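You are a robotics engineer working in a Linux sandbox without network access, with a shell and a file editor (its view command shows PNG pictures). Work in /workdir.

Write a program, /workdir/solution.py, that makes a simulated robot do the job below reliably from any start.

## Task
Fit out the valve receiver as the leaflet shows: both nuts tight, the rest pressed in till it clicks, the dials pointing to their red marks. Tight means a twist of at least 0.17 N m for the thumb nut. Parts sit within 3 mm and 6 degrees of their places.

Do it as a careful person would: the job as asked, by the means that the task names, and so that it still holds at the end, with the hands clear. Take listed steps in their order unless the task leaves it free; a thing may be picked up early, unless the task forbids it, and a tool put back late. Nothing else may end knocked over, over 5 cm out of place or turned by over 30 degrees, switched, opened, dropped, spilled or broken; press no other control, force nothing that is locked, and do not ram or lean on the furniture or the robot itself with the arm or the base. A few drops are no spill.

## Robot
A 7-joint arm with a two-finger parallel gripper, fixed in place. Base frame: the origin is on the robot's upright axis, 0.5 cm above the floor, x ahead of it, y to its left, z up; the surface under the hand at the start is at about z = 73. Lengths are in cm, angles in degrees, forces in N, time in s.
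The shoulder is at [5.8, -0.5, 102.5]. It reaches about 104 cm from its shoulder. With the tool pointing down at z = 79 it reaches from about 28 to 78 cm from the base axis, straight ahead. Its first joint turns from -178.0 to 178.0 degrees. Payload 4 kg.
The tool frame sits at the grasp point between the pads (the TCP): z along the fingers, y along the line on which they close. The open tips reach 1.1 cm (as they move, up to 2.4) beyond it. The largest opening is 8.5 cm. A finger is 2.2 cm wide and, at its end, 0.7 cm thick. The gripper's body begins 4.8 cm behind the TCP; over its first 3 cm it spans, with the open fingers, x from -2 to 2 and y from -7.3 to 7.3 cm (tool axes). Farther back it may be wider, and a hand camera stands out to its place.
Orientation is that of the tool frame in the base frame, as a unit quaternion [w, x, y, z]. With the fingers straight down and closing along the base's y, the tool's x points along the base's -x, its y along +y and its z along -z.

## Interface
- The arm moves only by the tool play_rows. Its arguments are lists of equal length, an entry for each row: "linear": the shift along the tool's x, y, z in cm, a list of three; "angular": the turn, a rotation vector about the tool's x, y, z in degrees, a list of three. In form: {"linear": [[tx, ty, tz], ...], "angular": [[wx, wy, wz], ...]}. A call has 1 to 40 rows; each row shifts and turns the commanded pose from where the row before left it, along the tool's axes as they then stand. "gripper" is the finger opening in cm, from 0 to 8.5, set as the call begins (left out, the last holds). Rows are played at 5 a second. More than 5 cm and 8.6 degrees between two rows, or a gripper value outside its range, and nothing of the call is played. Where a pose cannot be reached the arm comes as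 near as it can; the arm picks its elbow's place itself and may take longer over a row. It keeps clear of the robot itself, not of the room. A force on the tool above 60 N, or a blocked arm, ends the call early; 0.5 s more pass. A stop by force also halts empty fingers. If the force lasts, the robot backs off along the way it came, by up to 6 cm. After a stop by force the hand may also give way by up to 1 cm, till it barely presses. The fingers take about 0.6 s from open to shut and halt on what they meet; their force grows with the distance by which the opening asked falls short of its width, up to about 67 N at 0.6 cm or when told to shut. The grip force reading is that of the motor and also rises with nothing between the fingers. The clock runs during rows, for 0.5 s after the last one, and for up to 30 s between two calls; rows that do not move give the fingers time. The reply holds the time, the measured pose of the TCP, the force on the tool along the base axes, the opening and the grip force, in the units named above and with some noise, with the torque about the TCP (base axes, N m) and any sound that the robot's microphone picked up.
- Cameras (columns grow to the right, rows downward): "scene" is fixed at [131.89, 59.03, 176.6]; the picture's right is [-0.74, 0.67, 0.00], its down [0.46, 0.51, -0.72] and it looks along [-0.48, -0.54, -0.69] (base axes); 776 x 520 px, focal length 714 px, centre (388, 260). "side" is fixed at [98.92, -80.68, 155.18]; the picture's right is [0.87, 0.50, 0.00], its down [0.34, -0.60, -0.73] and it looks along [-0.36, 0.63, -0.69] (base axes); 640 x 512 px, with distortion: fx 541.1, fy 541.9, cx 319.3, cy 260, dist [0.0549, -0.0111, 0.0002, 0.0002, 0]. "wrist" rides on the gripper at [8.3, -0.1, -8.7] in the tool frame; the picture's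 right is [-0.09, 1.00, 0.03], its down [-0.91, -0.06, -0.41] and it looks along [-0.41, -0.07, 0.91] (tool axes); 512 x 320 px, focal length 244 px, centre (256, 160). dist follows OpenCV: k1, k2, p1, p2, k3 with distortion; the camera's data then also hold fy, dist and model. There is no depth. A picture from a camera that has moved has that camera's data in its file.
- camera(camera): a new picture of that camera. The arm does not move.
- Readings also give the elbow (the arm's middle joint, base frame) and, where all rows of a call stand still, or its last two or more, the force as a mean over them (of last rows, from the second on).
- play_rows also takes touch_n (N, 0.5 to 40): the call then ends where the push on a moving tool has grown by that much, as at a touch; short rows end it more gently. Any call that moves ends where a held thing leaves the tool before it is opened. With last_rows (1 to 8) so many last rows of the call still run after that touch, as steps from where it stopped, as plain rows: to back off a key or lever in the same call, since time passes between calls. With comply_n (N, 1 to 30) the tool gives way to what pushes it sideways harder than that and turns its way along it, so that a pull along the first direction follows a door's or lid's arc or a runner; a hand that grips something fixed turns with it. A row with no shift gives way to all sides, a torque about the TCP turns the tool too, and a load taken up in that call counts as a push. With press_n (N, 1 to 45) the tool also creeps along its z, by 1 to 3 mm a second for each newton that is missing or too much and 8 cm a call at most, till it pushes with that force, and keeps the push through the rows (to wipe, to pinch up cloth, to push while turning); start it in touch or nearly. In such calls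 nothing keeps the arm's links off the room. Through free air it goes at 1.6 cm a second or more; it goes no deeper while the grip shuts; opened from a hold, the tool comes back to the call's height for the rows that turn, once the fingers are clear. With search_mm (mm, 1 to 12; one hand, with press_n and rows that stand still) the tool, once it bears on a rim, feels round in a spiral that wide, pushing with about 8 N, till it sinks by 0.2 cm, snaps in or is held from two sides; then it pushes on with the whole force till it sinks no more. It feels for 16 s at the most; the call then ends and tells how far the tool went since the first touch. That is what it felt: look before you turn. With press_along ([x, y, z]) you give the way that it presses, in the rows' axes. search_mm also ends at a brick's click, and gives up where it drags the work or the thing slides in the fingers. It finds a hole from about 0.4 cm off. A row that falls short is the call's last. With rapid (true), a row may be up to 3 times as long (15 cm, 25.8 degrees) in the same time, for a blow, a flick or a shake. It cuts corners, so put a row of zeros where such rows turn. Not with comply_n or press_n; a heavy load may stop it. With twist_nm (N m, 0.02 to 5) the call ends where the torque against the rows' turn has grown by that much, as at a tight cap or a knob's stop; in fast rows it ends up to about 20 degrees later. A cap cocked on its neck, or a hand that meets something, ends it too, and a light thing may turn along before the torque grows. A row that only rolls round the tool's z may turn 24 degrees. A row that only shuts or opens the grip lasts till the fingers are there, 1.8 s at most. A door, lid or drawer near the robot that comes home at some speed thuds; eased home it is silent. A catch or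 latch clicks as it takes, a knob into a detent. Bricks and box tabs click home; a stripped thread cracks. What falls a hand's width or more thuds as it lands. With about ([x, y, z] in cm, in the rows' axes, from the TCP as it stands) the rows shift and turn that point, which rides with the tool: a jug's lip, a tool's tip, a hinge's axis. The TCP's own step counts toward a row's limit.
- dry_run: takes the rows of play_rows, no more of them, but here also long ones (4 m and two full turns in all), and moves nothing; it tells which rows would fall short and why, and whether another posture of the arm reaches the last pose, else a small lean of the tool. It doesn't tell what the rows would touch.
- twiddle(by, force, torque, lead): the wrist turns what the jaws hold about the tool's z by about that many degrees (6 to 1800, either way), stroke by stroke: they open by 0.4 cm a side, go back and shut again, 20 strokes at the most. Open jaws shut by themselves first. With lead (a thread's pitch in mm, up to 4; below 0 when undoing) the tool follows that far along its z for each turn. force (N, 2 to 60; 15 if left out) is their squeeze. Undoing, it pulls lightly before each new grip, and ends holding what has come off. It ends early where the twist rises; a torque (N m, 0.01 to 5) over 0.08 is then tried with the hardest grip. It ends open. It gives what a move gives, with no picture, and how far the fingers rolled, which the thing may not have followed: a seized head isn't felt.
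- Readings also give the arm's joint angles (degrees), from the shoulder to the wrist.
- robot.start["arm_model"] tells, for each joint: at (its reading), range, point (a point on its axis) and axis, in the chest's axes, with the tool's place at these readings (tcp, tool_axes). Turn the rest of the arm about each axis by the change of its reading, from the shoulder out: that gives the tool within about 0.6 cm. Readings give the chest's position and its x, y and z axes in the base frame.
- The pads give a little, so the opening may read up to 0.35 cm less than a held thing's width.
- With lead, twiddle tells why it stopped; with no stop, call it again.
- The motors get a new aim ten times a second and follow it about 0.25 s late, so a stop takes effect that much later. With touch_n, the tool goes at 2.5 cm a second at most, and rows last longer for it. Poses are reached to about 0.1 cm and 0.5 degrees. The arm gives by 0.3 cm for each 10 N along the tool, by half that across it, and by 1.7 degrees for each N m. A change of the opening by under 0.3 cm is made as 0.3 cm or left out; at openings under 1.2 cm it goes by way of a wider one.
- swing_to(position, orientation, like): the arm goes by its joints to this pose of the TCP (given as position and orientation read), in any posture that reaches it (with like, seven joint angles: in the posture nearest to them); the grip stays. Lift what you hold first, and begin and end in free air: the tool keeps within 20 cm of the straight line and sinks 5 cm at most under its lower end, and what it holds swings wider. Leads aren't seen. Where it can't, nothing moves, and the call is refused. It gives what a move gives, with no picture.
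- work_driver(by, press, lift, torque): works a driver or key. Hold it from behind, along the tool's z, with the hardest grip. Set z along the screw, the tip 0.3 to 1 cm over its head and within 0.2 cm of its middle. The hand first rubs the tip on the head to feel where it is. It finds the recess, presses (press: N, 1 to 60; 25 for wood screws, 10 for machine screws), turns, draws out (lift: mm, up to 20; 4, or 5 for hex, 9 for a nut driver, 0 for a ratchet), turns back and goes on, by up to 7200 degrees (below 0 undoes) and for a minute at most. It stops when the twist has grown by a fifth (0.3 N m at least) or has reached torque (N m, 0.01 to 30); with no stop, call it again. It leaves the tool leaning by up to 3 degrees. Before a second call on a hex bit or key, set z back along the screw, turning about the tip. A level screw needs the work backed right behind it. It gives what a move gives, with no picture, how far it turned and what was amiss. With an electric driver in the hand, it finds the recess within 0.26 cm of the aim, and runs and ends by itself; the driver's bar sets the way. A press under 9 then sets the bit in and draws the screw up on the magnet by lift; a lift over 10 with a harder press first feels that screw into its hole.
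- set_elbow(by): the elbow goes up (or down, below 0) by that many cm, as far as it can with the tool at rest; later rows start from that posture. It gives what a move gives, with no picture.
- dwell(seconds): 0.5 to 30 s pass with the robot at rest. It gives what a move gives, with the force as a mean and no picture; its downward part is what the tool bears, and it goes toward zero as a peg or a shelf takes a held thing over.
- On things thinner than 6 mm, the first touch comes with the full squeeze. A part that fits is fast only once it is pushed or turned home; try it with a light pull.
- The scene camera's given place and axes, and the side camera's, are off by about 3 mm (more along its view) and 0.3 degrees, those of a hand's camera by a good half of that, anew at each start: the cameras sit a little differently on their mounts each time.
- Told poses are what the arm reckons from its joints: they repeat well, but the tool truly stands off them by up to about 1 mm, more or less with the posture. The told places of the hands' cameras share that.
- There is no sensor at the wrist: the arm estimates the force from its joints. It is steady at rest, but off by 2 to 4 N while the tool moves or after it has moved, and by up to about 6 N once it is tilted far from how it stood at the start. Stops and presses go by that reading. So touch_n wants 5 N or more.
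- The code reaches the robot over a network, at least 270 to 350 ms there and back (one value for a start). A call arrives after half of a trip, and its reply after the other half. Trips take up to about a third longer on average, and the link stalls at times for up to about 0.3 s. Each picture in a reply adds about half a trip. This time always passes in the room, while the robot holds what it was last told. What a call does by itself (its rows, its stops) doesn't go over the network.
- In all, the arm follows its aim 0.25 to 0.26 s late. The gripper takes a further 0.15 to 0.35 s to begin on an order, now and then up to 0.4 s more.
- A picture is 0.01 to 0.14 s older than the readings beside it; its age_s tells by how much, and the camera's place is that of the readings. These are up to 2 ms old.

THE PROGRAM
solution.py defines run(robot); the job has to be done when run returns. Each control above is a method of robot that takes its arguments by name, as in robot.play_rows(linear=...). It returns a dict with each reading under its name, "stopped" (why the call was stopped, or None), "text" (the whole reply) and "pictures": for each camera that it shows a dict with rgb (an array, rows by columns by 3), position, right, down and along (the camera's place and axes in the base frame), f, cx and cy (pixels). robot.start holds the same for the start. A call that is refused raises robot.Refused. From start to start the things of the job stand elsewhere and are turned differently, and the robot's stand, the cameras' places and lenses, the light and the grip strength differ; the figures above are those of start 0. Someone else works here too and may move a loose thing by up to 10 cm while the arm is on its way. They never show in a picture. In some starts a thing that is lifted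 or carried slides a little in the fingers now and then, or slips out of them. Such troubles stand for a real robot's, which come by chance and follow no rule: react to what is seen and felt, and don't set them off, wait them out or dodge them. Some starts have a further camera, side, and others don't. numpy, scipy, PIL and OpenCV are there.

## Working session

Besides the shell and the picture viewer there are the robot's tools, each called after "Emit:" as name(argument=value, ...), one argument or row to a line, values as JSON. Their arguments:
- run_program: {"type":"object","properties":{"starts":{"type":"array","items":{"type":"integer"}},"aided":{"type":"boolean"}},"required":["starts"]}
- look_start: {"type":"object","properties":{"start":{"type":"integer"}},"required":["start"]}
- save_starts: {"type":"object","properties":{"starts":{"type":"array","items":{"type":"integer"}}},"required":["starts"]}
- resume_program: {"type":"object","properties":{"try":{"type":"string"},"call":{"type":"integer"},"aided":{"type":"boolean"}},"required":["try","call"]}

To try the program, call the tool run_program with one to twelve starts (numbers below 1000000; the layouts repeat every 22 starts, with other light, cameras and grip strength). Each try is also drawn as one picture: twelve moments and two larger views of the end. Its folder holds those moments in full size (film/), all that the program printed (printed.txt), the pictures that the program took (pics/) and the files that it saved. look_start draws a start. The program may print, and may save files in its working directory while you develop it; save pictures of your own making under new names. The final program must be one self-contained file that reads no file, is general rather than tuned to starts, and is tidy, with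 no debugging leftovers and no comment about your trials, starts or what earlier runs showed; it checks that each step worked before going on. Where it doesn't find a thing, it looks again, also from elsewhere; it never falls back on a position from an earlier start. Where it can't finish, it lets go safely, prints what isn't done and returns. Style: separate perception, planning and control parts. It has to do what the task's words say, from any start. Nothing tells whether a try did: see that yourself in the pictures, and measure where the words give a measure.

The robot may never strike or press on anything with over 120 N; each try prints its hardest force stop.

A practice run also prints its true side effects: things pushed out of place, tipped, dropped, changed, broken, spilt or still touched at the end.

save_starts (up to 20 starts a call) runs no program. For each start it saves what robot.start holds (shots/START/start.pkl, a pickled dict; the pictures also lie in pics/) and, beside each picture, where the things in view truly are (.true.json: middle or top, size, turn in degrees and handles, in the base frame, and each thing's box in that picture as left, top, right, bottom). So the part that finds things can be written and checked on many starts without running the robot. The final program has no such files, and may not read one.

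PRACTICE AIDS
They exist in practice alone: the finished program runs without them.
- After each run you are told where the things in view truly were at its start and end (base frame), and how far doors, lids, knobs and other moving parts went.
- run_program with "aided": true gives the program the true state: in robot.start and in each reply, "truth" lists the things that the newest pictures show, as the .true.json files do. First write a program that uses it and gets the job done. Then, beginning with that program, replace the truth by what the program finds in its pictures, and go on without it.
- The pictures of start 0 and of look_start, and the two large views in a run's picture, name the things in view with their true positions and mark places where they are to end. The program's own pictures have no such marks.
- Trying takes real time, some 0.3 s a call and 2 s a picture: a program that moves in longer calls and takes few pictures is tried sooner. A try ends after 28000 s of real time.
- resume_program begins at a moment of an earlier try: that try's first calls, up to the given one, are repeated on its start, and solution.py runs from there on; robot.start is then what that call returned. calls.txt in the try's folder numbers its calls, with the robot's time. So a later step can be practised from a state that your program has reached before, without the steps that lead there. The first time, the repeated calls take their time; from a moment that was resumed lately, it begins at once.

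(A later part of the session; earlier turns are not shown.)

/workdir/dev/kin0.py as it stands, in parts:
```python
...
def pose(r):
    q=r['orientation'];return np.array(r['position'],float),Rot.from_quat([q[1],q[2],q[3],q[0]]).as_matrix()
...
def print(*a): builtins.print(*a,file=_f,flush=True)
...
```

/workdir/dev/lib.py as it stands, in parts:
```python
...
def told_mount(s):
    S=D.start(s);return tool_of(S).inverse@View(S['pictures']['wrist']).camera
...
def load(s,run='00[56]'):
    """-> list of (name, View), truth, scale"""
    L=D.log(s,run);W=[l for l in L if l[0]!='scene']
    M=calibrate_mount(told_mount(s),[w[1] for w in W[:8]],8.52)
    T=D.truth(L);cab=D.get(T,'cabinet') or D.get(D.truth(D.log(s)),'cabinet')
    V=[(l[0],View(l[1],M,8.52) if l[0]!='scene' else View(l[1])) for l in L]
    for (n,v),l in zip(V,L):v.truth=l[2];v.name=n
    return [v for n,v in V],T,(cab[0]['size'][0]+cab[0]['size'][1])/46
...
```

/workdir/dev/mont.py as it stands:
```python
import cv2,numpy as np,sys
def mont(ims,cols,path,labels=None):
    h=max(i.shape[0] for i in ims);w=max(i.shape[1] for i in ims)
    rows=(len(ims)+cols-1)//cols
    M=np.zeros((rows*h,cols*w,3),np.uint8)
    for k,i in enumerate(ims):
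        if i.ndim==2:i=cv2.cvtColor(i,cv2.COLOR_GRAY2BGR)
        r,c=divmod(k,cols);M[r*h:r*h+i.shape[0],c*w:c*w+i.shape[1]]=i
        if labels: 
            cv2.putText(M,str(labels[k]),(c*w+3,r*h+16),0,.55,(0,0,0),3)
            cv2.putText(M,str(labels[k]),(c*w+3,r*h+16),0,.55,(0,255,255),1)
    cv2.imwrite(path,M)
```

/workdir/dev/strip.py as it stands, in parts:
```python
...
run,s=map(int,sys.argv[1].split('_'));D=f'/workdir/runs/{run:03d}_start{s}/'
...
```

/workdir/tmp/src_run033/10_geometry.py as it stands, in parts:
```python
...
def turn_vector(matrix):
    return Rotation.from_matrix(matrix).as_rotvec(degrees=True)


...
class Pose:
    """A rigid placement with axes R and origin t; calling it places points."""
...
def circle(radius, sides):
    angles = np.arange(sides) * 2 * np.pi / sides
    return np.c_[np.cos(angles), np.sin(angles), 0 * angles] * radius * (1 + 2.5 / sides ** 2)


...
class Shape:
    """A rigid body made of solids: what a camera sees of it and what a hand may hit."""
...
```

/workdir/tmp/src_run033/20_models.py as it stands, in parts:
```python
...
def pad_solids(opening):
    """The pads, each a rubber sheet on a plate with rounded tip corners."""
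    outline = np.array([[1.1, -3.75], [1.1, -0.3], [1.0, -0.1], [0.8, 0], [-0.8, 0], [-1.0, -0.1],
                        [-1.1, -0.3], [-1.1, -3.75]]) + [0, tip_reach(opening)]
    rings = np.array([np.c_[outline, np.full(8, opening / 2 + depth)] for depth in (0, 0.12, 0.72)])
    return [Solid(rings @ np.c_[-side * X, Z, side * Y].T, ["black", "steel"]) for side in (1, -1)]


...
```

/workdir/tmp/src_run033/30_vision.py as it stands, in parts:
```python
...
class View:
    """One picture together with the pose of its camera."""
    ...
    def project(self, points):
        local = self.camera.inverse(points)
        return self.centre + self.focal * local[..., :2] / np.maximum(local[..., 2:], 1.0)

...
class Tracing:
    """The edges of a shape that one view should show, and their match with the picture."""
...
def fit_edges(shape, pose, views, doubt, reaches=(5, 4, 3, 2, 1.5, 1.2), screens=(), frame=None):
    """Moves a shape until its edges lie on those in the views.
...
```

```bash
cd /workdir
cat > tmp/end033.txt <<'E'
308: 73.4 -12.9 77.2 0; 85.5 -12.8 80.7 0; 68.3 -7.9 83.7 180; 73.7 -8.0 83.5 -90; 79.1 -8.0 83.3 180; 62.2 -6.9 83.4 0; 62.2 -10.9 82.8 0; 76.4 -12.3 81.0 0; 70.8 -12.3 81.2 1; 68.4 -17.2 80.6 1; 75.3 -17.2 80.3 1; 80.7 -17.2 80.9 144; 85.4 -17.8 79.9 27; 85.4 -8.0 79.9 103; 61.9 -17.8 85.5 0
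312: 63.5 41.9 78.5 -174; 52.6 40.9 82.6 6; 69.4 38.0 84.4 96; 64.2 37.5 84.6 -84; 59.1 36.9 84.7 -174; 75.0 37.7 83.7 6; 74.6 41.4 83.1 -174; 66.3 41.8 82.1 -173; 61.1 41.2 82.3 -173; 68.0 46.6 81.3 -175; 61.5 45.9 81.5 -173; 56.5 45.4 82.4 156; 52.0 45.4 81.8 116; 53.0 36.2 82.0 -8; 74.3 48.0 85.5 -174
314: 45.8 47.5 78.2 137; 37.7 55.2 81.9 137; 46.3 40.7 84.2 47; 42.6 44.1 84.1 -133; 39.0 47.6 84.2 137; 49.8 36.0 83.6 -43; 52.3 38.7 83.1 137; 43.5 48.8 81.9 136; 47.3 45.3 81.9 137; 52.1 47.1 81.2 137; 47.4 51.6 81.2 136; 43.7 55.0 82.0 151; 34.5 51.7 81.2 121; 40.9 58.5 81.2 127; 57.1 43.2 85.6 137
319: 66.3 -23.0 77.7 -12; 78.0 -25.6 81.7 -12; 62.1 -17.1 84.1 78; 67.4 -18.1 84.1 78; 72.8 -19.2 84.1 168; 56.3 -14.7 83.5 168; 55.5 -18.6 82.9 -12; 69.2 -23.0 81.6 -12; 63.7 -21.8 81.6 -12; 60.3 -26.1 80.9 -12; 67.2 -27.6 80.9 -13; 72.4 -28.8 81.8 -113; 79.1 -20.6 80.9 -104; 77.0 -30.4 80.9 63; 53.6 -25.3 85.7 -12
323: 61.5 29.0 78.1 20; 72.0 32.7 81.8 20; 55.1 31.5 84.1 -160; 59.9 33.3 84.0 110; 64.8 35.0 84.0 110; 49.4 30.5 83.5 -160; 50.7 27.0 82.9 -160; 63.7 30.4 81.7 -160; 58.8 28.6 81.7 20; 58.3 23.5 81.1 20; 64.4 25.7 81.1 20; 69.1 27.4 81.9 151; 73.5 28.4 81.1 -48; 70.3 37.1 81.1 78; 52.7 20.8 85.5 22
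324: 72.4 -16.5 76.9 144; 63.7 -9.9 81.0 -36; 74.0 -23.2 82.7 -36; 70.0 -20.2 82.9 54; 65.8 -17.3 83.1 144; 78.0 -27.3 82.0 144; 80.2 -24.3 81.4 -36; 74.3 -18.5 80.4 144; 70.1 -15.4 80.6 144; 73.6 -12.2 79.8 143; 78.8 -16.0 79.6 144; 69.6 -9.3 80.7 150; 60.8 -13.6 80.3 82; 66.3 -6.2 80.1 129; 84.4 -19.3 83.8 144
325: 64.8 -23.6 78.6 -175; 53.8 -24.6 82.3 5; 70.3 -27.8 84.5 95; 65.2 -28.1 84.5 -85; 60.2 -28.6 84.5 -175; 76.0 -28.1 83.9 -175; 75.7 -24.4 83.4 -174; 62.3 -24.4 82.2 5; 67.5 -23.9 82.2 5; 62.8 -19.7 81.5 -174; 69.2 -19.1 81.5 -175; 57.8 -20.1 82.3 79; 54.2 -29.2 81.5 -134; 53.4 -20.0 81.5 -53; 75.4 -17.9 85.9 -174
328: 78.1 4.2 77.1 114; 73.7 14.7 81.1 114; 76.1 -2.6 83.3 -156; 74.1 2.2 83.4 -156; 71.9 7.1 83.4 114; 77.6 -8.3 82.7 114; 81.1 -6.7 82.0 114; 76.6 6.4 80.9 114; 78.8 1.5 80.8 114; 84.1 1.4 80.0 112; 81.4 7.5 80.1 113; 79.3 12.2 80.9 -133; 69.2 12.7 80.5 -27; 77.9 16.6 80.2 104; 87.4 -4.4 84.4 114
329: 56.1 32.8 78.5 131; 48.3 41.6 82.4 -49; 55.9 25.6 84.7 -49; 52.4 29.6 84.7 131; 49.0 33.7 84.7 131; 59.1 20.4 84.1 -49; 62.0 23.0 83.6 -49; 53.8 34.5 82.3 131; 57.4 30.3 82.3 131; 62.6 31.8 81.6 131; 58.2 36.9 81.6 131; 54.7 40.9 82.4 -91; 44.7 38.4 81.6 -24; 52.1 44.8 81.6 -69; 67.4 27.1 86.3 131
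E
python dev/endcheck.py tmp/end033.txt; head -40 runs/033_start310/printed.txt | uniq -c; ls runs/033_start310/pics | head -8; ls runs/033_start310/pics | wc -l; cat dev/fromfinal.py; cat dev/strip.py
```

```text
308 size 0.999 tilt 2.1 worst place 0.16 cm (trafo) worst turn 1 (c1) dials [1. 1.] nut dz [-0.01 -0.  ]
312 size 0.942 tilt 2.3 worst place 0.14 cm (red) worst turn 1 (c1) dials [-1.  1.] nut dz [0.02 0.03]
314 size 0.939 tilt 0.1 worst place 0.09 cm (red) worst turn 1 (c2) dials [ 0. -1.] nut dz [-0.   -0.01]
319 size 1.009 tilt 0.1 worst place 0.14 cm (red) worst turn 1 (d2) dials [ 0. -1.] nut dz [-0.01  0.  ]
323 size 0.938 tilt 0.1 worst place 0.12 cm (silver) worst turn 2 (horn) dials [0. 0.] nut dz [0.02 0.02]
324 size 0.936 tilt 2.4 worst place 0.13 cm (silver) worst turn 1 (d2) dials [ 0. -1.] nut dz [-0.02 -0.02]
325 size 0.935 tilt 0.2 worst place 0.10 cm (red) worst turn 1 (orange) dials [0. 1.] nut dz [-0.02 -0.05]
328 size 0.968 tilt 2.1 worst place 0.11 cm (gold) worst turn 2 (d1) dials [-2. -1.] nut dz [0.01 0.01]
329 size 0.986 tilt 0.1 worst place 0.16 cm (trafo) worst turn 0 (cab) dials [0. 0.] nut dz [-0.01  0.01]
heights over cabinet middle {'cab': 0.0, 'trafo': 3.95, 'red': 6.33, 'gold': 6.33, 'silver': 6.31, 'green': 5.75, 'orange': 5.2, 'c1': 3.88, 'c2': 3.88, 'd1': 3.2, 'd2': 3.18, 'pilot': 3.98, 'n1': 3.15, 'n2': 3.15, 'horn': 7.91}
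      2 Setback with the transformer: it has moved.
      1 Setback with the thumb nut: it slipped out of the fingers.
      1 Setback with the thumb nut: it has moved.
      1 Setback with the thumb nut: it is not where it seemed to be.
      1 Setback with the thumb nut: it is nowhere to be seen.
      1 Setback with the thumb nut: it did not go home.
      2 Setback with the thumb nut: it has moved.
      6 Setback with the thumb nut: it is nowhere to be seen.
      2 Setback with the condenser: the fingers did not get hold of it.
      1 Setback with the condenser: it has moved.
      1 Setback with the condenser: it slipped out of the fingers.
      1 Setback with the condenser: it did not go home.
      2 Setback with the condenser: it has moved.
      1 Setback with the condenser: the fingers did not get hold of it.
      1 Setback with the condenser: it did not go home.
      1 Setback with the condenser: it has moved.
      1 Setback with the condenser: it did not go home.
      1 Setback with the condenser: it has moved.
      2 Setback with the condenser: the fingers did not get hold of it.
      4 Setback with the condenser: it has moved.
      1 Setback with the condenser: no clear way for the arm.
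      1 Setback with the condenser: it has moved.
      1 Setback with the condenser: it did not go home.
      2 Setback with the condenser: it has moved.
      1 Setback with the condenser: the fingers did not get hold of it.
      1 Setback with the condenser: it has moved.
000_scene.json
000_scene.png
000_side.json
000_side.png
000_wrist.json
000_wrist.png
001_wrist.json
001_wrist.png
2010
"""rebuild views and a bench from the pictures of a final-build run"""
from lib import *
import json
class Final:
    def __init__(s,run,start):
        s.D=f'/workdir/runs/{run:03d}_start{start}/pics/';s.ns=sorted(int(os.path.basename(f).split('_')[0]) for f in glob.glob(s.D+'*_wrist.png'))[2:]
        told=told_mount(start);P=[s.pic(n) for n in s.ns[:6]];s.mount=calibrate_mount(told,P,8.52)
        s.B=Bench();s.B.find_fixtures([View(p,s.mount,8.52) for p in P]);s.B.headroom=0;s.arm=Arm(D.start(start))
    def pic(s,n):
        d=json.load(open(s.D+f'{n:03d}_wrist.json'));d['rgb']=cv2.imread(s.D+f'{n:03d}_wrist.png')[...,::-1].copy();return d
    def views(s,*ns,opening=8.5):return [View(s.pic(n),s.mount,opening) for n in ns]
"""python dev/strip.py RUN_S t0 t1 [every] -> tmp/a.png: the wrist pictures of a (final build) run between two robot times. env W,C"""
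import sys,os,glob,cv2,numpy as np
run,s=map(int,sys.argv[1].split('_'));D=f'/workdir/runs/{run:03d}_start{s}/'
T={int(l.split()[0]):float(l.split()[1]) for l in open(D+'calls.txt')}
fs=sorted((int(os.path.basename(f).split('_')[0]),f) for f in glob.glob(D+'pics/*_wrist.png'))
cams=[n for n,l in zip(T,open(D+'calls.txt')) if 'camera' in l]
allp=sorted({int(os.path.basename(f).split('_')[0]) for f in glob.glob(D+'pics/*.png')}-{0})
CALL=dict(zip(allp,cams));T={n:T[c] for n,c in CALL.items()}
W,C=int(os.environ.get('W',256)),int(os.environ.get('C',6))
if ',' in sys.argv[2]: sel=[(n,f) for n,f in fs if str(n) in sys.argv[2].split(',')]
else: sel=[(n,f) for n,f in fs if float(sys.argv[2])<=T.get(n,0)<=float(sys.argv[3])][::int(sys.argv[4]) if len(sys.argv)>4 else 1]
ims=[]
for n,f in sel:
    im=cv2.resize(cv2.imread(f),(W,W*5//8),interpolation=cv2.INTER_AREA);cv2.putText(im,f'{n} c{CALL[n]} {T[n]:.0f}s',(3,14),0,.5,(0,255,255),2);ims.append(im)
print(len(ims),'pictures',len(allp),len(cams))
ims+=[ims[0]*0]*(-len(ims)%C)
cv2.imwrite('/workdir/tmp/a.png',np.vstack([np.hstack(ims[k:k+C]) for k in range(0,len(ims),C)]))
```

```bash
cd /workdir && cat src/30_vision.py src/65_scout.py
```

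```text
# ======================================================================================
# Perception: pictures, and the fitting of shapes to them
# ======================================================================================


@dataclass
class Mount:
    """The wrist camera's pose in the tool frame, as told and as calibrated."""
    told: Pose
    true: Pose


class View:
    """One picture together with the pose of its camera."""

    def __init__(self, picture, mount=None, opening=None):
        axes = Rotation.from_matrix(np.c_[picture["right"], picture["down"], picture["along"]])
        self.camera = Pose(axes.as_matrix(), picture["position"])
        self.opening = opening
        if mount:
            self.tool = self.camera @ mount.told.inverse
            self.camera = self.tool @ mount.true
        self.rgb = np.ascontiguousarray(picture["rgb"], np.uint8)
        self.focal = picture["f"]
        self.centre = np.array([picture["cx"], picture["cy"]]) - 0.5
        self.size = np.array(self.rgb.shape[1::-1])
        self.votes = {}

    def from_tool(self):
        """The same picture with the tool frame as its world."""
        view = copy(self)
        view.camera, view.tool = self.tool.inverse @ self.camera, Pose()
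        return view

    def project(self, points):
        local = self.camera.inverse(points)
        return self.centre + self.focal * local[..., :2] / np.maximum(local[..., 2:], 1.0)

    def shows(self, points, border=3):
        """Whether points lie in the picture and not behind the fingers."""
        pixels = self.project(points)
        shown = ((pixels >= border) & (pixels < self.size - 1 - border)).all(-1)
        if self.opening is not None:
            between = np.abs(self.tool.inverse(points)[..., 1]) < self.opening / 2 - 0.1
            column, row = np.moveaxis(np.clip(pixels, 0, self.size - 1).astype(int), -1, 0)
            shown &= between | ~self.finger_mask[row, column]
        return shown

    def shadow(self, clouds):
        """The pixels covered by the convex hulls of these clouds of points."""
        mask = np.zeros(self.rgb.shape[:2], np.uint8)
        for cloud in clouds:
            if (self.camera.inverse(cloud)[:, 2] > 1).any():
                cv2.fillConvexPoly(mask, cv2.convexHull(self.project(cloud).astype(np.int32)), 1)
        return mask

    @cached_property
    def finger_mask(self):
        blocks = [] if self.opening is None else finger_blocks(self.opening)
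        return cv2.dilate(self.shadow(self.tool(corners(block)) for block in blocks), np.ones((7, 7))) > 0

    def uncovered(self, bodies, within=None):
        """Which cells of a map of votes show neither these placed shapes nor the fingers."""
        free = (self.shadow(pose(cloud) for shape, pose in bodies for cloud in shape.hulls) == 0) & ~self.finger_mask
        return np.pad(free if within is None else free & (self.shadow([within]) > 0), 1)

    @cached_property
    def tones(self):
        """Lightness and two colour differences, scaled so that equal steps are equally telling."""
        red, green, blue = np.moveaxis((self.rgb.astype(np.float32) / 255 + 0.02) ** 0.75, -1, 0)
        tones = np.dstack([(red + green + blue) / 3, red - green, 0.7 * ((red + green) / 2 - blue)])
        return cv2.GaussianBlur(tones, (0, 0), 0.6)

    @cached_property
    def hsv(self):
        return cv2.split(cv2.cvtColor(cv2.GaussianBlur(self.rgb, (0, 0), 0.7), cv2.COLOR_RGB2HSV_FULL))

    @cached_property
    def table(self):
        """For each pixel, from 0 to 100, whether it has the wood colour that rules the picture's middle."""
        hue, saturation, value = (channel.astype(np.float32) for channel in self.hsv)
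        chroma = np.dstack(cv2.polarToCart(saturation, hue * np.float32(np.pi / 128)))
        row, column = np.nonzero(cv2.erode(self.likeness("table") * ~self.finger_mask, np.ones((15, 15))) > 0.5)
        if len(row) < 4000:
            return np.zeros(hue.shape, np.uint8)
        pick = even_picks(np.exp(-0.5 * (norm(np.c_[column, row] - self.centre) / 80) ** 2), 2000)
        samples, bright = chroma[row[pick], column[pick]], value[row[pick], column[pick]]
        near = norm(samples - np.median(samples, 0)) < 40
        for _ in range(4):
            distance = norm(samples - samples[near].mean(0))
            near = distance <= max(20, np.percentile(distance, 20))
        whiten = np.linalg.cholesky(np.linalg.inv(np.cov(samples[near].T) + 16 * np.eye(2))).astype(np.float32)
        alike = np.clip(2.2 - norm((chroma - samples[near].mean(0)) @ whiten) / 2, 0, 1)
        return (100 * alike * np.interp(value / np.median(bright[near]), [0.3, 0.55, 1.15, 1.4], [0, 1, 1, 0])).astype(np.uint8)

    @cached_property
    def edge_votes(self):
        """For eight directions and each pixel, from 0 to 100, whether an edge runs that way close by."""
        across, down = (cv2.Sobel(self.tones, -1, *order, scale=1 / 8) for order in ((1, 0), (0, 1)))
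        xx, yy, xy = dot(across, across), dot(down, down), dot(across, down)
        votes = []
        for angle in np.arange(8) * np.pi / 4:
            bias = float(np.cos(angle)) * (yy - xx) / 2 - float(np.sin(angle)) * xy
            strength = np.maximum(np.sqrt(np.abs((xx + yy) / 2 + bias)) - np.sqrt(np.abs((xx + yy) / 2 - bias)) - 0.006, 0)
            clarity = cv2.GaussianBlur(100 * strength / (strength + 0.03), (0, 0), 0.7)
            votes.append(np.pad(np.where(self.finger_mask, 0, clarity).astype(np.uint8), 1))
        return np.array(votes)

    def likeness(self, material):
        """For each pixel, from 0 to 1, whether it has this material's colour."""
        steps, best = np.arange(256, dtype=np.float32), 0
        for hue, saturation, value in COLOURS[material]:
            beyond = [(np.abs(wrap(steps * 360 / 256 - sum(hue) / 2)) - (hue[1] - hue[0]) / 2) / 8]
            beyond += [np.maximum(low - steps / 255, steps / 255 - high) / 0.12 for low, high in (saturation, value)]
            h, s, v = (cv2.LUT(channel, np.clip(1 - excess, 0, 1)) for channel, excess in zip(self.hsv, beyond))
            best = np.maximum(best, h * s * v)
        return best

    def vote(self, material):
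        """For each pixel, from -100 to 100, whether it speaks for this material; 0 where nothing is seen."""
        if material not in self.votes:
            vote = cv2.GaussianBlur(self.likeness(material) * (200 - self.table * np.float32(1.2)) - 100, (0, 0), 0.8)
            self.votes[material] = np.pad(np.where(self.finger_mask, 0, vote).astype(np.int8), 1)
        return self.votes[material]

    def cells(self, pixels):
        """The rows and columns of pixels in a map of votes."""
        return tuple(np.clip(pixels[..., k] + 1.5, 0, self.size[k] + 1).astype(int) for k in (1, 0))

    def nearest_edges(self, pixels, normals, reach):
        """Along each normal, the distance to the most likely edge and how clear it is (0 to 1)."""
        step = max(0.5, reach / 6)
        offsets = np.arange(-14, 15) * step
        lines = pixels[:, None] + normals[:, None] * offsets[:, None]
        aside = normals[:, None, ::-1] * [0.6, -0.6]
        one, other = (cv2.remap(self.tones, (lines + shift).astype(np.float32), None, cv2.INTER_CUBIC,
                                borderMode=cv2.BORDER_REPLICATE) for shift in (aside, -aside))
        middle = (one + other) / 2
        slope = norm(middle[:, 2:] - middle[:, :-2]) / min(2 * step, 2.0)
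        skew = norm(one - other)[:, 2:-2] / 1.2
        before, here, after = slope[:, :-2], slope[:, 1:-1], slope[:, 2:]
        strength = np.maximum(here - 1.5 * skew - 0.002, 0) * ((here >= before) & (here > after))
        clarity = strength / (strength + 0.02)
        best = np.argmax(clarity * np.exp(-0.5 * (offsets[2:-2] / reach) ** 2), 1)
        pick = np.arange(len(best)), best
        bend = np.minimum(before[pick] + after[pick] - 2 * here[pick], -1e-9)
        return offsets[best + 2] + step * np.clip((before[pick] - after[pick]) / (2 * bend), -1, 1), clarity[pick]


class Tracing:
    """The edges of a shape that one view should show, and their match with the picture."""

    def __init__(self, shape, pose, view, screens=()):
        points, spans, materials, crease = shape.outline(pose.inverse(view.camera.t))
        keep = view.shows(pose(points))
        for screen, placed in screens:
            keep &= ~screen.hides(placed.inverse(pose(points)), placed.inverse(view.camera.t))
        self.view, self.points, self.spans = view, points[keep], spans[keep]
        self.materials, self.share = materials[keep], keep.sum() / (len(keep) + 1e-9)
        self.trust = np.where(crease[keep], 0.4, 1.0)

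    def match(self, pose, reach):
        """Pixel distances to the picture's edges, their change with a shift, lengths and clarity."""
        view, placed = self.view, pose(self.points)
        pixels = view.project(placed)
        along = view.project(pose(self.points + self.spans)) - pixels
        normals = unit(along)[:, ::-1] * [-1, 1]
        misses, clarity = view.nearest_edges(pixels, normals, reach)
        local = view.camera.inverse(placed)
        inward = -dot(normals, local[:, :2]) / local[:, 2]
        rates = np.c_[normals, inward] @ view.camera.R.T * view.focal / local[:, 2:]
        return misses, rates, np.minimum(norm(along), 6) * self.trust, clarity

    def evidence(self, pose):
        """How much more of the outline lies on edges than chance gives, relative to its rim's length."""
        misses, _, lengths, clarity = self.match(pose, 1.5)
        pixels = self.view.project(pose(self.points))
        crowding = np.maximum(1 - norm(pixels[:, None] - pixels) / 3, 0) @ lengths / np.maximum(lengths, 3)
        rim = cv2.arcLength(cv2.convexHull(pixels.astype(np.float32)), True)
        return lengths / np.maximum(crowding, 1) @ (clarity / (1 + (misses / 1.2) ** 2) ** 2 - 0.2) / (rim + 5)

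    def contrast(self, pose):
        """From -1 to 1, how well each material's colour ends where its outline does."""
        pixels = self.view.project(pose(self.points))
        along = self.view.project(pose(self.points + self.spans)) - pixels
        outward, total = unit(along)[:, ::-1] * [-2, 2], 0.0
        lengths = norm(along) * (self.trust == 1) * (self.materials != "hole")
        for material in set(self.materials) - {"hole"}:
            vote, own = self.view.vote(material), self.materials == material
            inner, outer = (vote[self.view.cells(pixels[own] + side * outward[own])] / 200 for side in (-1, 1))
            total += lengths[own] @ (inner - outer)
        return total / (lengths.sum() + 5)


@dataclass
class Fit:
    """A fitted pose, the share of edges that the pictures bear out, and what stays uncertain."""
    pose: Pose
    support: float
    doubt: np.ndarray
    growth: float


def fit_edges(shape, pose, views, doubt, reaches=(5, 4, 3, 2, 1.5, 1.2), screens=(), frame=None):
    """Moves a shape until its edges lie on those in the views.

    doubt is how far the given pose may be off: shifts along and turns about the axes of frame
    (the shape's own if left out) and, if given, its relative size. reaches are search widths in pixels.
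    """
    frame = frame or Pose(pose.R, pose(shape.middle))
    prior = np.diag(np.r_[doubt, 1e-5][:7] ** -2.0)
    moved, information, support = np.zeros(7), prior, 0.0
    for reach in reaches:
        tracings = [t for t in (Tracing(shape, pose, view, screens) for view in views) if len(t.points)]
        if not tracings:
            break
        grown = Pose(pose.R * (1 + moved[6]), pose.t)
        misses, rates, lengths, clarity = map(np.concatenate, zip(*(t.match(grown, reach) for t in tracings)))
        points = grown(np.vstack([t.points for t in tracings]))
        slopes = np.c_[rates @ frame.R, np.radians(np.cross(points - frame.t, rates) @ frame.R),
                       dot(rates, points - pose.t)]
        step = np.zeros(7)
        for width in np.geomspace(1.5 * reach, max(0.4 * reach, 0.8), 5):
            agreement = clarity / (1 + ((misses - slopes @ step) / width) ** 2) ** 2
            weighted = slopes.T * (lengths * agreement / width ** 2)
            information = weighted @ slopes + prior
            step = np.linalg.solve(information, weighted @ misses - prior @ moved)
        moved += step
        pose = pose.turned(turn(frame.R @ step[3:6]), frame.t).shifted(frame.R @ step[:3])
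        frame = frame.shifted(frame.R @ step[:3])
        support = lengths @ agreement / (lengths.sum() + 10)
    return Fit(pose, support, np.sqrt(np.diag(np.linalg.inv(information)))[:6], 1 + moved[6])


def rough_scores(shape, rotations, middles, views):
    """How well the views' colours (-1 to 1) and edges (0 to 1) suit a shape, for many placements."""
    points, labels, names = shape.patches
    colours, edges = np.zeros((2, len(middles)))
    for view in views:
        side = np.argmax(np.einsum("kij,ki->kj", rotations, view.camera.t - middles) @ DIRECTIONS.T, 1)
        turned = (np.swapaxes(rotations, 1, 2) @ view.camera.R).astype(np.float32)
        origins = view.camera.inverse(middles - rotations @ shape.middle).astype(np.float32)
        local = np.concatenate([shape.sketches[side], points[side]], 1) @ turned + origins[:, None]
        pixels = view.centre + view.focal * local[..., :2] / np.maximum(local[..., 2:], 0.1)
        starts, ends, inner = np.split(pixels, [SKETCH, 2 * SKETCH], 1)
        colours += np.array([view.vote(name) for name in names])[(labels[side], *view.cells(inner))].mean(1)
        run = np.rint(np.arctan2(*(ends - starts).T[::-1]).T * 8 / np.pi).astype(int) % 8
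        edges += view.edge_votes[(run, *view.cells(starts))].mean(1)
    return np.array([colours, edges]) / 100 / max(len(views), 1)


def fit_roughly(shape, seeds, views, shift, angle, give_up=-1.0):
    """The best score near the seed poses and its pose, by a narrowing random search."""
    random = np.random.default_rng(0)
    rotations, middles = np.array([seed.R for seed in seeds]), np.array([seed(shape.middle) for seed in seeds])
    heights = middles[:, 2]
    for spread, survivors in zip(0.72 ** np.arange(7), (12, 8, 5, 3, 2, 1, 1)):
        brood = max(150 // len(middles), 3)
        parents = np.repeat(np.arange(len(middles)), brood)
        noise = random.normal(size=(len(parents), 6)) * spread * (np.arange(len(parents)) % brood > 0)[:, None]
        rotations = turn(noise[:, 3:] * angle) @ rotations[parents]
        middles, heights = middles[parents] + noise[:, :3] * shift, heights[parents]
        scores = [0.5, 1] @ rough_scores(shape, rotations, middles, views) - 0.03 * (middles[:, 2] - heights) ** 2
        best = scores.reshape(-1, brood).argmax(1) + np.arange(0, len(parents), brood)
        best = best[np.argsort(-scores[best])[:survivors]]
        rotations, middles, heights = rotations[best], middles[best], heights[best]
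        if scores[best[0]] < give_up:
            break
    return scores[best[0]], Pose(rotations[0], middles[0]) @ Pose(t=-shape.middle)


ROLLS = np.arange(-45, 45)


def pin_marks(shape, pose, view):
    """For each of the ROLLS about its axis, by how much a valve's pins cover pixels unlike those round them."""
    def covered(clouds):
        mask = np.zeros((96, 96), np.uint8)
        for cloud in clouds:
            cv2.fillConvexPoly(mask, cv2.convexHull(np.int32(16 * (zoom * view.project(cloud) + offset))), 1, shift=4)
        return mask

    body, *prongs = (solid.rings.reshape(-1, 3) for solid in shape.solids)
    middle = pose(-0.4 * Z)
    zoom = 24 * view.camera.inverse(middle)[2] / view.focal
    offset = 48 - zoom * view.project(middle)
    tones, shown = (cv2.warpAffine(image, np.c_[zoom * np.eye(2), offset], (96, 96))
                    for image in (view.tones, np.float32(~view.finger_mask)))
    masks = np.array([covered(pose(prong @ R.T) for prong in prongs) for R in turn(np.outer(ROLLS, Z))])
    swept = masks.max(0) * (shown > 0.9)
    if pose.inverse(view.camera.t)[2] > 0:
        swept *= 1 - covered([pose(body)])
    border = cv2.dilate(swept, np.ones((9, 9))) > cv2.dilate(swept, np.ones((5, 5)))
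    if swept.sum() < 100:
        return np.zeros(len(ROLLS))
    features = np.dstack([tones, *np.mgrid[:96, :96] * 0.0006])
    distances = cKDTree(features[border]).query(features[swept > 0], [8])[0][:, 0]
    strange = distances / (distances + 0.06)
    votes = np.zeros((96, 96), np.float32)
    votes[swept > 0] = (strange - np.percentile(strange, [15, 85]).mean()) / 100
    return np.max([np.tensordot(masks, np.roll(votes, shift, (0, 1))) - 0.004 * dot(shift, shift)
                   for shift in product(range(-3, 4), repeat=2)], 0)


def fit_roll(shape, pose, views):
    """A valve's pose, turned about its axis to where the views show its pins."""
    marks = -0.001 * np.abs(np.sign(ROLLS))
    for view in views:
        if angle_between(view.camera.t - pose.t, pose.axis) > 48:
            marks += pin_marks(shape, fit_edges(shape, pose, [view], [0.1, 0.1, 0.1, 1, 1, 0.001], (2, 1.5, 1.2)).pose, view)
    return pose @ Pose(turn(Z * ROLLS[marks.argmax()]))


def calibrate_mount(told, pictures, opening):
    """The wrist camera's true pose in the tool frame, from where its pictures show the pads."""
    view = View(pictures[0])
    view.camera = told
    view.rgb = np.sqrt(255 * np.mean([picture["rgb"] for picture in pictures], 0))
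    pads = Shape(pad_solids(opening))
    fits = [fit_edges(pads, Pose(t=shift), [view], [0.3] * 3 + [0.17] * 3, (6, 5, 4, 3, 2, 1.5, 1),
                      frame=Pose(t=told.t)) for shift in product((-0.2, 0.2), repeat=3)]
    return Mount(told, max(fits, key=lambda fit: fit.support).pose.inverse @ told)


# ======================================================================================
# Control: looking round
# ======================================================================================

SLANT = 0.7


class Scout:
    """Takes the wrist camera to where it has to look, and keeps the bench up to date."""

    def __init__(self, hand, bench):
        self.hand, self.bench = hand, bench

    def room(self):
        return Room(self.hand.arm, self.bench, self.hand.part)

    def aim(self, room, point, distance, others=(), sides=(Z,)):
        """Points the camera at a place, as far as the arm gets."""
        hand = self.hand
        if viewpoint := room.viewpoint(hand.mount.true, point, distance, hand.joints, others, sides):
            with suppress(Trouble):
                hand.travel(room, *viewpoint)
                if not hand.hold and hand.opening < 1.5:
                    hand.grip(8.5)
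                return  #dbg
        log('!aim failed', bool(viewpoint))  #dbg

    def look_at(self, room, point, distance, others=(), sides=(Z,)):
        self.aim(room, point, distance, others, sides)
        return self.hand.look()

    def look_round(self, point, distance):
        """Two views of a point from different sides."""
        room = self.room()
        view = self.look_at(room, point, distance)
        return [view, self.look_at(room, point, distance, [view])]

    def sweep(self, slant):
        """Views all over the table: from straight above, or slanting in toward the cabinet."""
        bench, room, views = self.bench, self.room(), []
        cells = [(column - 2.5, row * (-1) ** column) for column in range(6) for row in (-1, 0, 1)]
        points = [bench.board((15 + 5 * slant) * (X * x + Y * y)) for x, y in cells if slant or abs(x) > 1 or y < 1]
        for point in min(points, points[::-1], key=lambda order: norm(order[0] - self.hand.tool.t)):
            outward = unit((point - bench.cabinet.t) * [1, 1, 0])
            views.append(self.look_at(room, point, 27, sides=[unit(Z + slant * outward)]))
        return views

    def survey(self):
        """Finds the board, the leaflet, the cabinet and as many of the parts as it can."""
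        hand, bench, room = self.hand, self.bench, self.room()
        rough = spot_board([View(hand.picture("scene"))]) or spot_board(
            [self.look_at(room, level(angle) * 55 + Z * NOMINAL_TABLE, 48) for angle in range(-75, 76, 30)])
        for across in (0, -10, 10) if rough else ():
            pictures = []
            for along in range(-40, 41, 16):
                self.aim(room, rough(X * along + Y * across), 40)
                pictures.append(hand.picture("wrist"))
            hand.mount = calibrate_mount(hand.mount.told, pictures, hand.opening)
            if bench.find_fixtures([View(picture, hand.mount, hand.opening) for picture in pictures]):
                break
        else:
            raise Impasse("the board and the cabinet were not found")
        for slant in (0, SLANT):
            if bench.lost:
                views = self.sweep(slant)
                bench.find_parts(bench.lost, views, bench.board.t, (58, 34))
                report(self, 'survey', views)  #dbg
        bench.headroom = 0

    def follow(self, views, near):
        """Measures the board and the cabinet near a point; False if that was not there and had to be looked for."""
        bench = self.bench
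        if not bench.over_cabinet(near):
            bench.refit_board(views, near)
        if bench.refit_cabinet(views, near):
            return True
        log('!cabinet lost')  #dbg
        report(self, 'lost', views)  #dbg
        if not any(bench.find_cabinet(self.look_round(bench.cabinet.t, distance)) for distance in (34, 45)):
            raise Trouble("the cabinet is not where it was")
        return False

    def check_cabinet(self, near):
        """Measures the cabinet from two sides."""
        views = self.look_round(self.bench.cabinet.t, 28)
        self.follow(views, near)
        return views  #dbg

    def search(self, part):
        """Looks for a lost part round the place where it was last seen, then all over the table."""
        def found(views, centre, half):
            bench.recheck(bench.loose, views)
            for on_cabinet in (False, True):
                bench.find_parts(bench.lost, views, centre, half, on_cabinet, part.kind)
            report(self, 'search', views, part)  #dbg
            return part.pose

        bench = self.bench
        if part.last_seen is not None:
            below = np.append(part.last_seen[:2], bench.floor(part.last_seen))
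            if found(self.look_round(below, 28), below, 28):
                return
        part.effort += 2
        if not any(found(self.sweep(slant), bench.board.t, (64, 40)) for slant in (0, SLANT)):
            raise Impasse("it is nowhere to be seen")

    def close_views(self, part):
        """Views of a part from close by; of a lying valve also one of its pins."""
        pose, middle, room = part.pose, part.middle, self.room()
        views = self.look_round(middle, 13 + part.shape.radius)
        if part.kind in VALVES and pose.axis[2] < 0.7:
            views.append(self.look_at(room, pose.t, 16, sides=[unit(Z - pose.axis)]))
        self.follow(views, middle)
        return views

    def inspect(self, part):
        """Measures a loose part from close by."""
        for _ in range(3):
            if not part.pose:
                self.search(part)
            views = self.close_views(part)
            self.bench.refit(part, views)
            report(self, 'inspect', views, part)  #dbg
            if part.pose and norm(part.middle - part.last_seen) < 3:
                return
        raise Trouble("it is not where it seemed to be")
```

Emit:
save_starts(
  starts=[310,314,323],
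)

```text
shots/310: start.pkl, pics/000_scene.true.json, pics/000_wrist.true.json, pics/000_side.true.json
shots/314: start.pkl, pics/000_scene.true.json, pics/000_wrist.true.json, pics/000_side.true.json
shots/323: start.pkl, pics/000_scene.true.json, pics/000_wrist.true.json, pics/000_side.true.json
```

```bash
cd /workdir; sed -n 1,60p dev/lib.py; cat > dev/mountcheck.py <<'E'
"""python mountcheck.py RUN_S ... : pad calibration of final-build runs"""
from lib import *
import json,sys
ims=[]
for a in sys.argv[1:]:
    run,start=map(int,a.split('_'))
    Dr=f'/workdir/runs/{run:03d}_start{start}/pics/';ns=sorted(int(os.path.basename(f).split('_')[0]) for f in glob.glob(Dr+'*_wrist.png'))[2:]
    def pic(n):
        d=json.load(open(Dr+f'{n:03d}_wrist.json'));d['rgb']=cv2.imread(Dr+f'{n:03d}_wrist.png')[...,::-1].copy();return d
    told=told_mount(start);P=[pic(n) for n in ns[:6]]
    view=View(P[0]);view.camera=told;view.rgb=np.sqrt(255*np.mean([p['rgb'] for p in P],0))
    pads=Shape(pad_solids(8.52))
    fits=[fit_edges(pads,Pose(t=shift),[view],[0.3]*3+[0.17]*3,(6,5,4,3,2,1.5,1),frame=Pose(t=told.t)) for shift in product((-0.2,0.2),repeat=3)]
    print(a,'told',told.t,turn_vector(told.R),'f',view.focal,view.size)
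    for f in sorted(fits,key=lambda f:-f.support):print('  %.3f'%f.support,f.pose.t,turn_vector(f.pose.R),f.doubt)
    best=max(fits,key=lambda f:f.support)
    im=cv2.resize(view.rgb.astype(np.uint8)[...,::-1],None,fx=2,fy=2,interpolation=cv2.INTER_CUBIC)
    t=Tracing(pads,best.pose,view)
    for p in view.project(best.pose(t.points)):cv2.circle(im,tuple((p*2+.5).round().astype(int)),1,(255,0,255),-1)
    ims.append(im)
cv2.imwrite('/workdir/tmp/a.png',np.vstack(ims))
E
cd dev && python mountcheck.py 33_310 33_314
```

```text
"""exec the src files into this module"""
import os
os.environ['OMP_NUM_THREADS']='1';os.environ['OPENBLAS_NUM_THREADS']='1'
import glob,sys,time,pickle
sys.path.insert(0,'/workdir/dev')
for _f in sorted(glob.glob('/workdir/src/*.py')): exec(compile(open(_f).read(),_f,'exec'))
import data as D
from mont import mont
def draw(view,items,k=2,centre=None,half=None,out=None,dots=False):
    """overlay (shape,pose) items; optional crop round a 3D centre"""
    if centre is not None:
        u=view.project(np.array(centre));h=half*view.focal/norm(centre-view.camera.t);k=out/2/h;off=out/2-k*u;size=(out,out)
    else: off=np.array([k/2-.5]*2);size=tuple(int(x*k) for x in view.size)
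    im=cv2.warpAffine(view.rgb[...,::-1].copy(),np.array([[k,0,off[0]],[0,k,off[1]]]),size,flags=cv2.INTER_CUBIC)
    for n,(sh,po) in enumerate(items):
        P,S,M,C=sh.outline(po.inverse(view.camera.t));ok=view.shows(po(P))
        for a,b,o in zip(view.project(po(P-S*.25))*k+off,view.project(po(P+S*.25))*k+off,ok):
            if max(abs(a).max(),abs(b).max())<5000:cv2.line(im,tuple((a*16).astype(int)),tuple((b*16).astype(int)),(255,0,255) if o else (0,255,0),1,cv2.LINE_AA,4)
    return im
def tool_of(r):
    q=r['orientation'];return Pose(Rotation.from_quat([q[1],q[2],q[3],q[0]]).as_matrix(),r['position'])
def told_mount(s):
    S=D.start(s);return tool_of(S).inverse@View(S['pictures']['wrist']).camera
_cache={}
def load(s,run='00[56]'):
    """-> list of (name, View), truth, scale"""
    L=D.log(s,run);W=[l for l in L if l[0]!='scene']
    M=calibrate_mount(told_mount(s),[w[1] for w in W[:8]],8.52)
    T=D.truth(L);cab=D.get(T,'cabinet') or D.get(D.truth(D.log(s)),'cabinet')
    V=[(l[0],View(l[1],M,8.52) if l[0]!='scene' else View(l[1])) for l in L]
    for (n,v),l in zip(V,L):v.truth=l[2];v.name=n
    return [v for n,v in V],T,(cab[0]['size'][0]+cab[0]['size'][1])/46
def param_fit(fn,par,inst,free=None,reaches=(3,2,2,1.5,1.5,1.2,1.2),scale_sd=1e-4,spacing=.25,damp=.15):
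    """inst: list of [pose,views,scale]; par dict updated in place"""
    free=free or list(par)
    for reach in reaches:
        n=len(free);H=np.eye(n)/damp**2;g=np.zeros(n);sup=[]
        sh=Shape(fn(par),1,spacing);eps=1e-6
        shs=[Shape(fn({**par,k:par[k]+eps}),1,spacing) for k in free]
        for x in shs:x.hides=lambda p,e:sh._last
        oh=sh.hides
        def hid(p,e): sh._last=oh(p,e);return sh._last
        sh.hides=hid
        back=[]
        for I in inst:
            pose,views,s=I;J=[];r=[];w=[];ll=0
            for v in views:
                eye=pose.inverse(v.camera.t)/s
                P,S,M,C=sh.outline(eye);keep=v.shows(pose(P*s))
                if keep.sum()<3:continue
                try:dP=np.stack([(x.outline(eye)[0]-P)/eps for x in shs],1)[keep]*s@pose.R.T
                except Exception as e:continue
                t=Tracing.__new__(Tracing);t.view=v;t.points=P[keep]*s;t.spans=S[keep]*s;t.trust=np.where(C[keep],.4,1);t.materials=M[keep]
                m,ra,le,cl=t.match(pose,reach);Q=pose(t.points)-pose.t
                J.append(np.c_[ra,np.radians(np.cross(Q,ra)),dot(ra,Q),dot(dP,ra[:,None])]);r.append(m)
                wd=max(.5*reach,.8);w.append(le*cl/(1+(m/wd)**2)**2/wd**2);ll+=le.sum()
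            if not J:continue
            J=np.vstack(J);r=np.concatenate(r);w=np.concatenate(w);A=(J.T*w)@J;b=(J.T*w)@r;sup.append(w.sum()*wd**2/ll)
            A[:7,:7]+=np.diag(np.array([.3,.3,.3,3,3,3,scale_sd])**-2.);Ai=np.linalg.inv(A[:7,:7])
            H+=A[7:,7:]-A[7:,:7]@Ai@A[:7,7:];g+=b[7:]-A[7:,:7]@Ai@b[:7];back.append((I,Ai,A[:7,7:],b[:7]))
33_310 told [ 7.78  0.08 -8.17] [-23.35 -20.01  86.92] f 269.3 [512 320]
  0.308 [-0.43 -0.25  0.18] [-0.13 -0.21 -0.31] [0.02 0.03 0.02 0.08 0.13 0.1 ]
  0.299 [ 0.03  0.06 -0.35] [-0.05 -0.15 -0.08] [0.01 0.02 0.01 0.08 0.12 0.09]
  0.299 [ 0.03  0.06 -0.35] [-0.06 -0.15 -0.1 ] [0.01 0.02 0.02 0.08 0.12 0.09]
  0.299 [ 0.03  0.06 -0.35] [-0.08 -0.18 -0.09] [0.02 0.02 0.01 0.08 0.12 0.09]
  0.298 [ 0.03  0.06 -0.35] [-0.05 -0.17 -0.07] [0.02 0.02 0.01 0.08 0.12 0.09]
  0.297 [ 0.03  0.06 -0.35] [-0.06 -0.16 -0.1 ] [0.01 0.02 0.01 0.08 0.12 0.09]
  0.297 [ 0.03  0.06 -0.35] [-0.04 -0.15 -0.07] [0.01 0.02 0.02 0.08 0.12 0.09]
  0.296 [ 0.03  0.06 -0.35] [-0.04 -0.16 -0.09] [0.02 0.02 0.02 0.08 0.12 0.09]
33_314 told [ 7.54  0.16 -8.49] [-19.33 -15.31  85.59] f 274.8 [512 320]
  0.464 [ 0.07  0.08 -0.16] [ 0.08 -0.05 -0.  ] [0.01 0.02 0.01 0.06 0.12 0.08]
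  0.464 [ 0.07  0.08 -0.16] [ 0.08 -0.05 -0.  ] [0.02 0.02 0.01 0.06 0.12 0.08]
  0.463 [ 0.07  0.08 -0.16] [ 0.08 -0.06 -0.01] [0.01 0.02 0.01 0.06 0.12 0.08]
  0.462 [ 0.07  0.08 -0.16] [ 0.08 -0.06 -0.01] [0.02 0.02 0.01 0.06 0.12 0.08]
  0.462 [ 0.07  0.08 -0.16] [ 0.08 -0.05 -0.01] [0.01 0.02 0.01 0.06 0.12 0.08]
  0.460 [ 0.07  0.08 -0.16] [ 0.07 -0.07 -0.01] [0.02 0.02 0.01 0.06 0.12 0.08]
  0.282 [-0.39 -0.19  0.31] [-0.45 -0.06  0.13] [0.02 0.03 0.02 0.09 0.13 0.1 ]
  0.221 [-0.38 -0.22 -0.11] [-0.08 -0.01 -0.18] [0.02 0.03 0.02 0.1  0.14 0.13]
```

View /workdir/tmp/a.png

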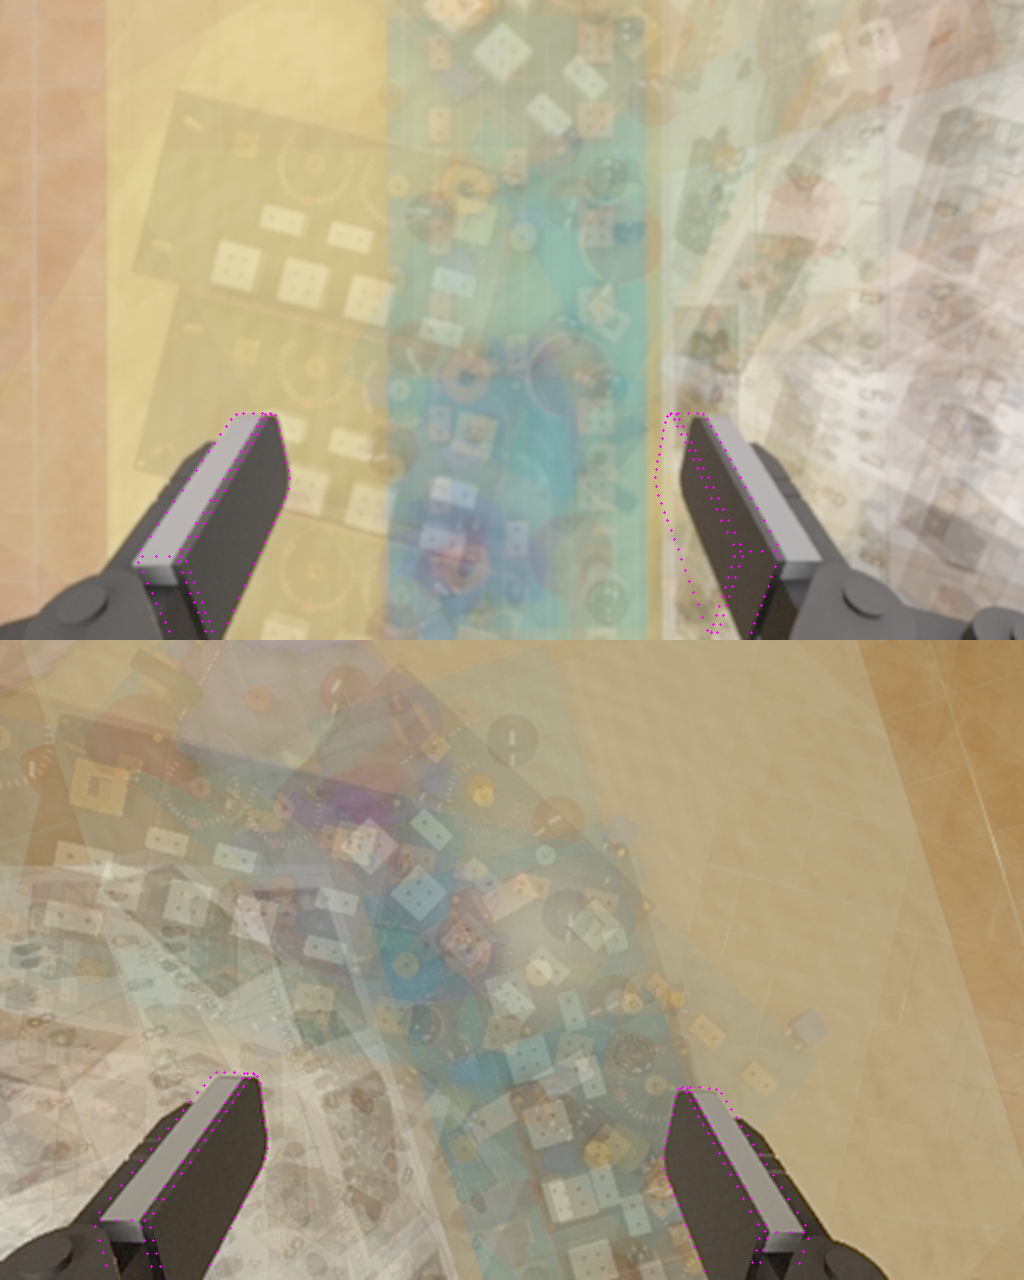

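```bash
cd /workdir; grep -n "def pad_solids" -A22 src/*.py; grep -n "def finger_blocks" -B12 -A16 src/*.py; ls runs | wc -l; ls shots | tr '\n' ' '; cat runs/033_start310/pics/001_wrist.json; head -3 runs/033_start310/calls.txt; ls runs/028_start88/pics | head -12
```

```text
src/20_models.py:57:def pad_solids(opening):
src/20_models.py-58-    """The pads, each a rubber sheet on a plate with rounded tip corners."""
src/20_models.py-59-    outline = np.array([[1.1, -3.75], [1.1, -0.3], [1.0, -0.1], [0.8, 0], [-0.8, 0], [-1.0, -0.1],
src/20_models.py-60-                        [-1.1, -0.3], [-1.1, -3.75]]) + [0, tip_reach(opening)]
src/20_models.py-61-    rings = np.array([np.c_[outline, np.full(8, opening / 2 + depth)] for depth in (0, 0.12, 0.72)])
src/20_models.py-62-    return [Solid(rings @ np.c_[-side * X, Z, side * Y].T, ["black", "steel"]) for side in (1, -1)]
src/20_models.py-63-
src/20_models.py-64-
src/20_models.py-65-ONE_PIN = [(0, 0)]
src/20_models.py-66-TWO_PINS = [(-0.8, 0), (0.8, 0)]
src/20_models.py-67-FOUR_PINS = list(product((-0.6, 0.6), repeat=2))
src/20_models.py-68-
src/20_models.py-69-
src/20_models.py-70-def pins(pattern):
src/20_models.py-71-    return [lathe("steel", [(0.08, -1.0), (0.15, -0.8), (0.15, 0)], (x, y, 0)) for x, y in pattern]
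src/20_models.py-72-
src/20_models.py-73-
src/20_models.py-74-def socket(material, size, x, y, pattern, bore):
src/20_models.py-75-    return [box(material, (*size, 1.2), (x, y, 0))] + [disc("hole", bore, (x + a, y + b, 1.2)) for a, b in pattern]
src/20_models.py-76-
src/20_models.py-77-
src/20_models.py-78-def square_socket(material, side, height, x, y):
src/20_models.py-79-    return [box(material, (side, side, height), (x, y, 0)), box("hole", (1.24, 1.24, 0.004), (x, y, height))]
src/20_models.py-26-    "teal": [((150, 202), (0.3, 0.85), (0.2, 0.9))],
src/20_models.py-27-    "walnut": [((10, 50), (0.3, 0.9), (0.1, 0.6))],
src/20_models.py-28-    "white": [(ANY_HUE, (0, 0.3), (0.5, 1))],
src/20_models.py-29-    "yellow": [((22, 45), (0.48, 0.88), (0.3, 0.9))],
src/20_models.py-30-}
src/20_models.py-31-
src/20_models.py-32-
src/20_models.py-33-def tip_reach(opening):
src/20_models.py-34-    """How far the finger tips stand beyond the TCP."""
src/20_models.py-35-    return np.sqrt(33.05 - (opening / 2 - 0.57) ** 2) - 3.3
src/20_models.py-36-
src/20_models.py-37-
src/20_models.py:38:def finger_blocks(opening):
src/20_models.py-39-    """Both fingers as boxes (low corner, high corner) in the tool frame."""
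src/20_models.py-40-    side, tip = opening / 2, tip_reach(opening)
src/20_models.py-41-    one = np.array([[[-1.1, side, tip - 3.8], [1.1, side + 0.8, tip]],
src/20_models.py-42-                    [[-0.7, side, tip - 3.8], [0.7, side + 1.35, tip - 0.7]],
src/20_models.py-43-                    [[-1.35, side + 0.3, tip - 6.0], [1.35, side + 1.9, tip - 3.7]],
src/20_models.py-44-                    [[-1.35, side + 0.3, tip - 6.2], [1.35, side + 3.1, tip - 4.4]]])
src/20_models.py-45-    return np.concatenate([one, np.sort(one * [1, -1, 1], 1)])
src/20_models.py-46-
src/20_models.py-47-
src/20_models.py-48-def body_blocks(opening):
src/20_models.py-49-    """The rest of the hand: finger links, housing, cable box, wrist camera and the arm's own camera."""
src/20_models.py-50-    side, tip = opening / 2, tip_reach(opening)
src/20_models.py-51-    blocks = [(-2, 2, side + 1.4, -8, tip - 4.6), (-1.4, 1.4, 0.55 * side + 5, -8, tip - 6.2),
src/20_models.py-52-              (-2, 2, 0.25 * side + 6.2, -10.5, -5.6), (-3.7, 3.7, 2.2, -17, -6.6), (-2.9, 2.9, 3.9, -17, -6.6),
src/20_models.py-53-              (-6.5, 0, 2.1, -13, -8), (0, 10.5, 2.0, -13.5, -7.6), (0, 7.3, 4.6, -19, -13.8)]
src/20_models.py-54-    return np.array([[[x0, -half, z0], [x1, half, z1]] for x0, x1, half, z0, z1 in blocks])
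158
0 1 10 11 12 13 132017 14 15 16 17 18 19 2 20 22 23 29 3 31 310 314 323 4 44009 5 6 8 {"position": [33.91, -5.62, 116.32], "right": [-0.0287, 0.9991, 0.0309], "down": [0.885, 0.0109, 0.4654], "along": [0.4647, 0.0407, -0.8845], "f": 269.3, "cx": 256.0, "cy": 160.0, "age_s": 0.126}1 0.3 s camera
2 0.8 s camera
3 6.8 s swing_to
000_scene.json
000_scene.png
000_side.json
000_side.png
000_wrist.json
000_wrist.png
001_wrist.json
001_wrist.png
002_scene.json
002_scene.png
005_wrist.json
005_wrist.png
```

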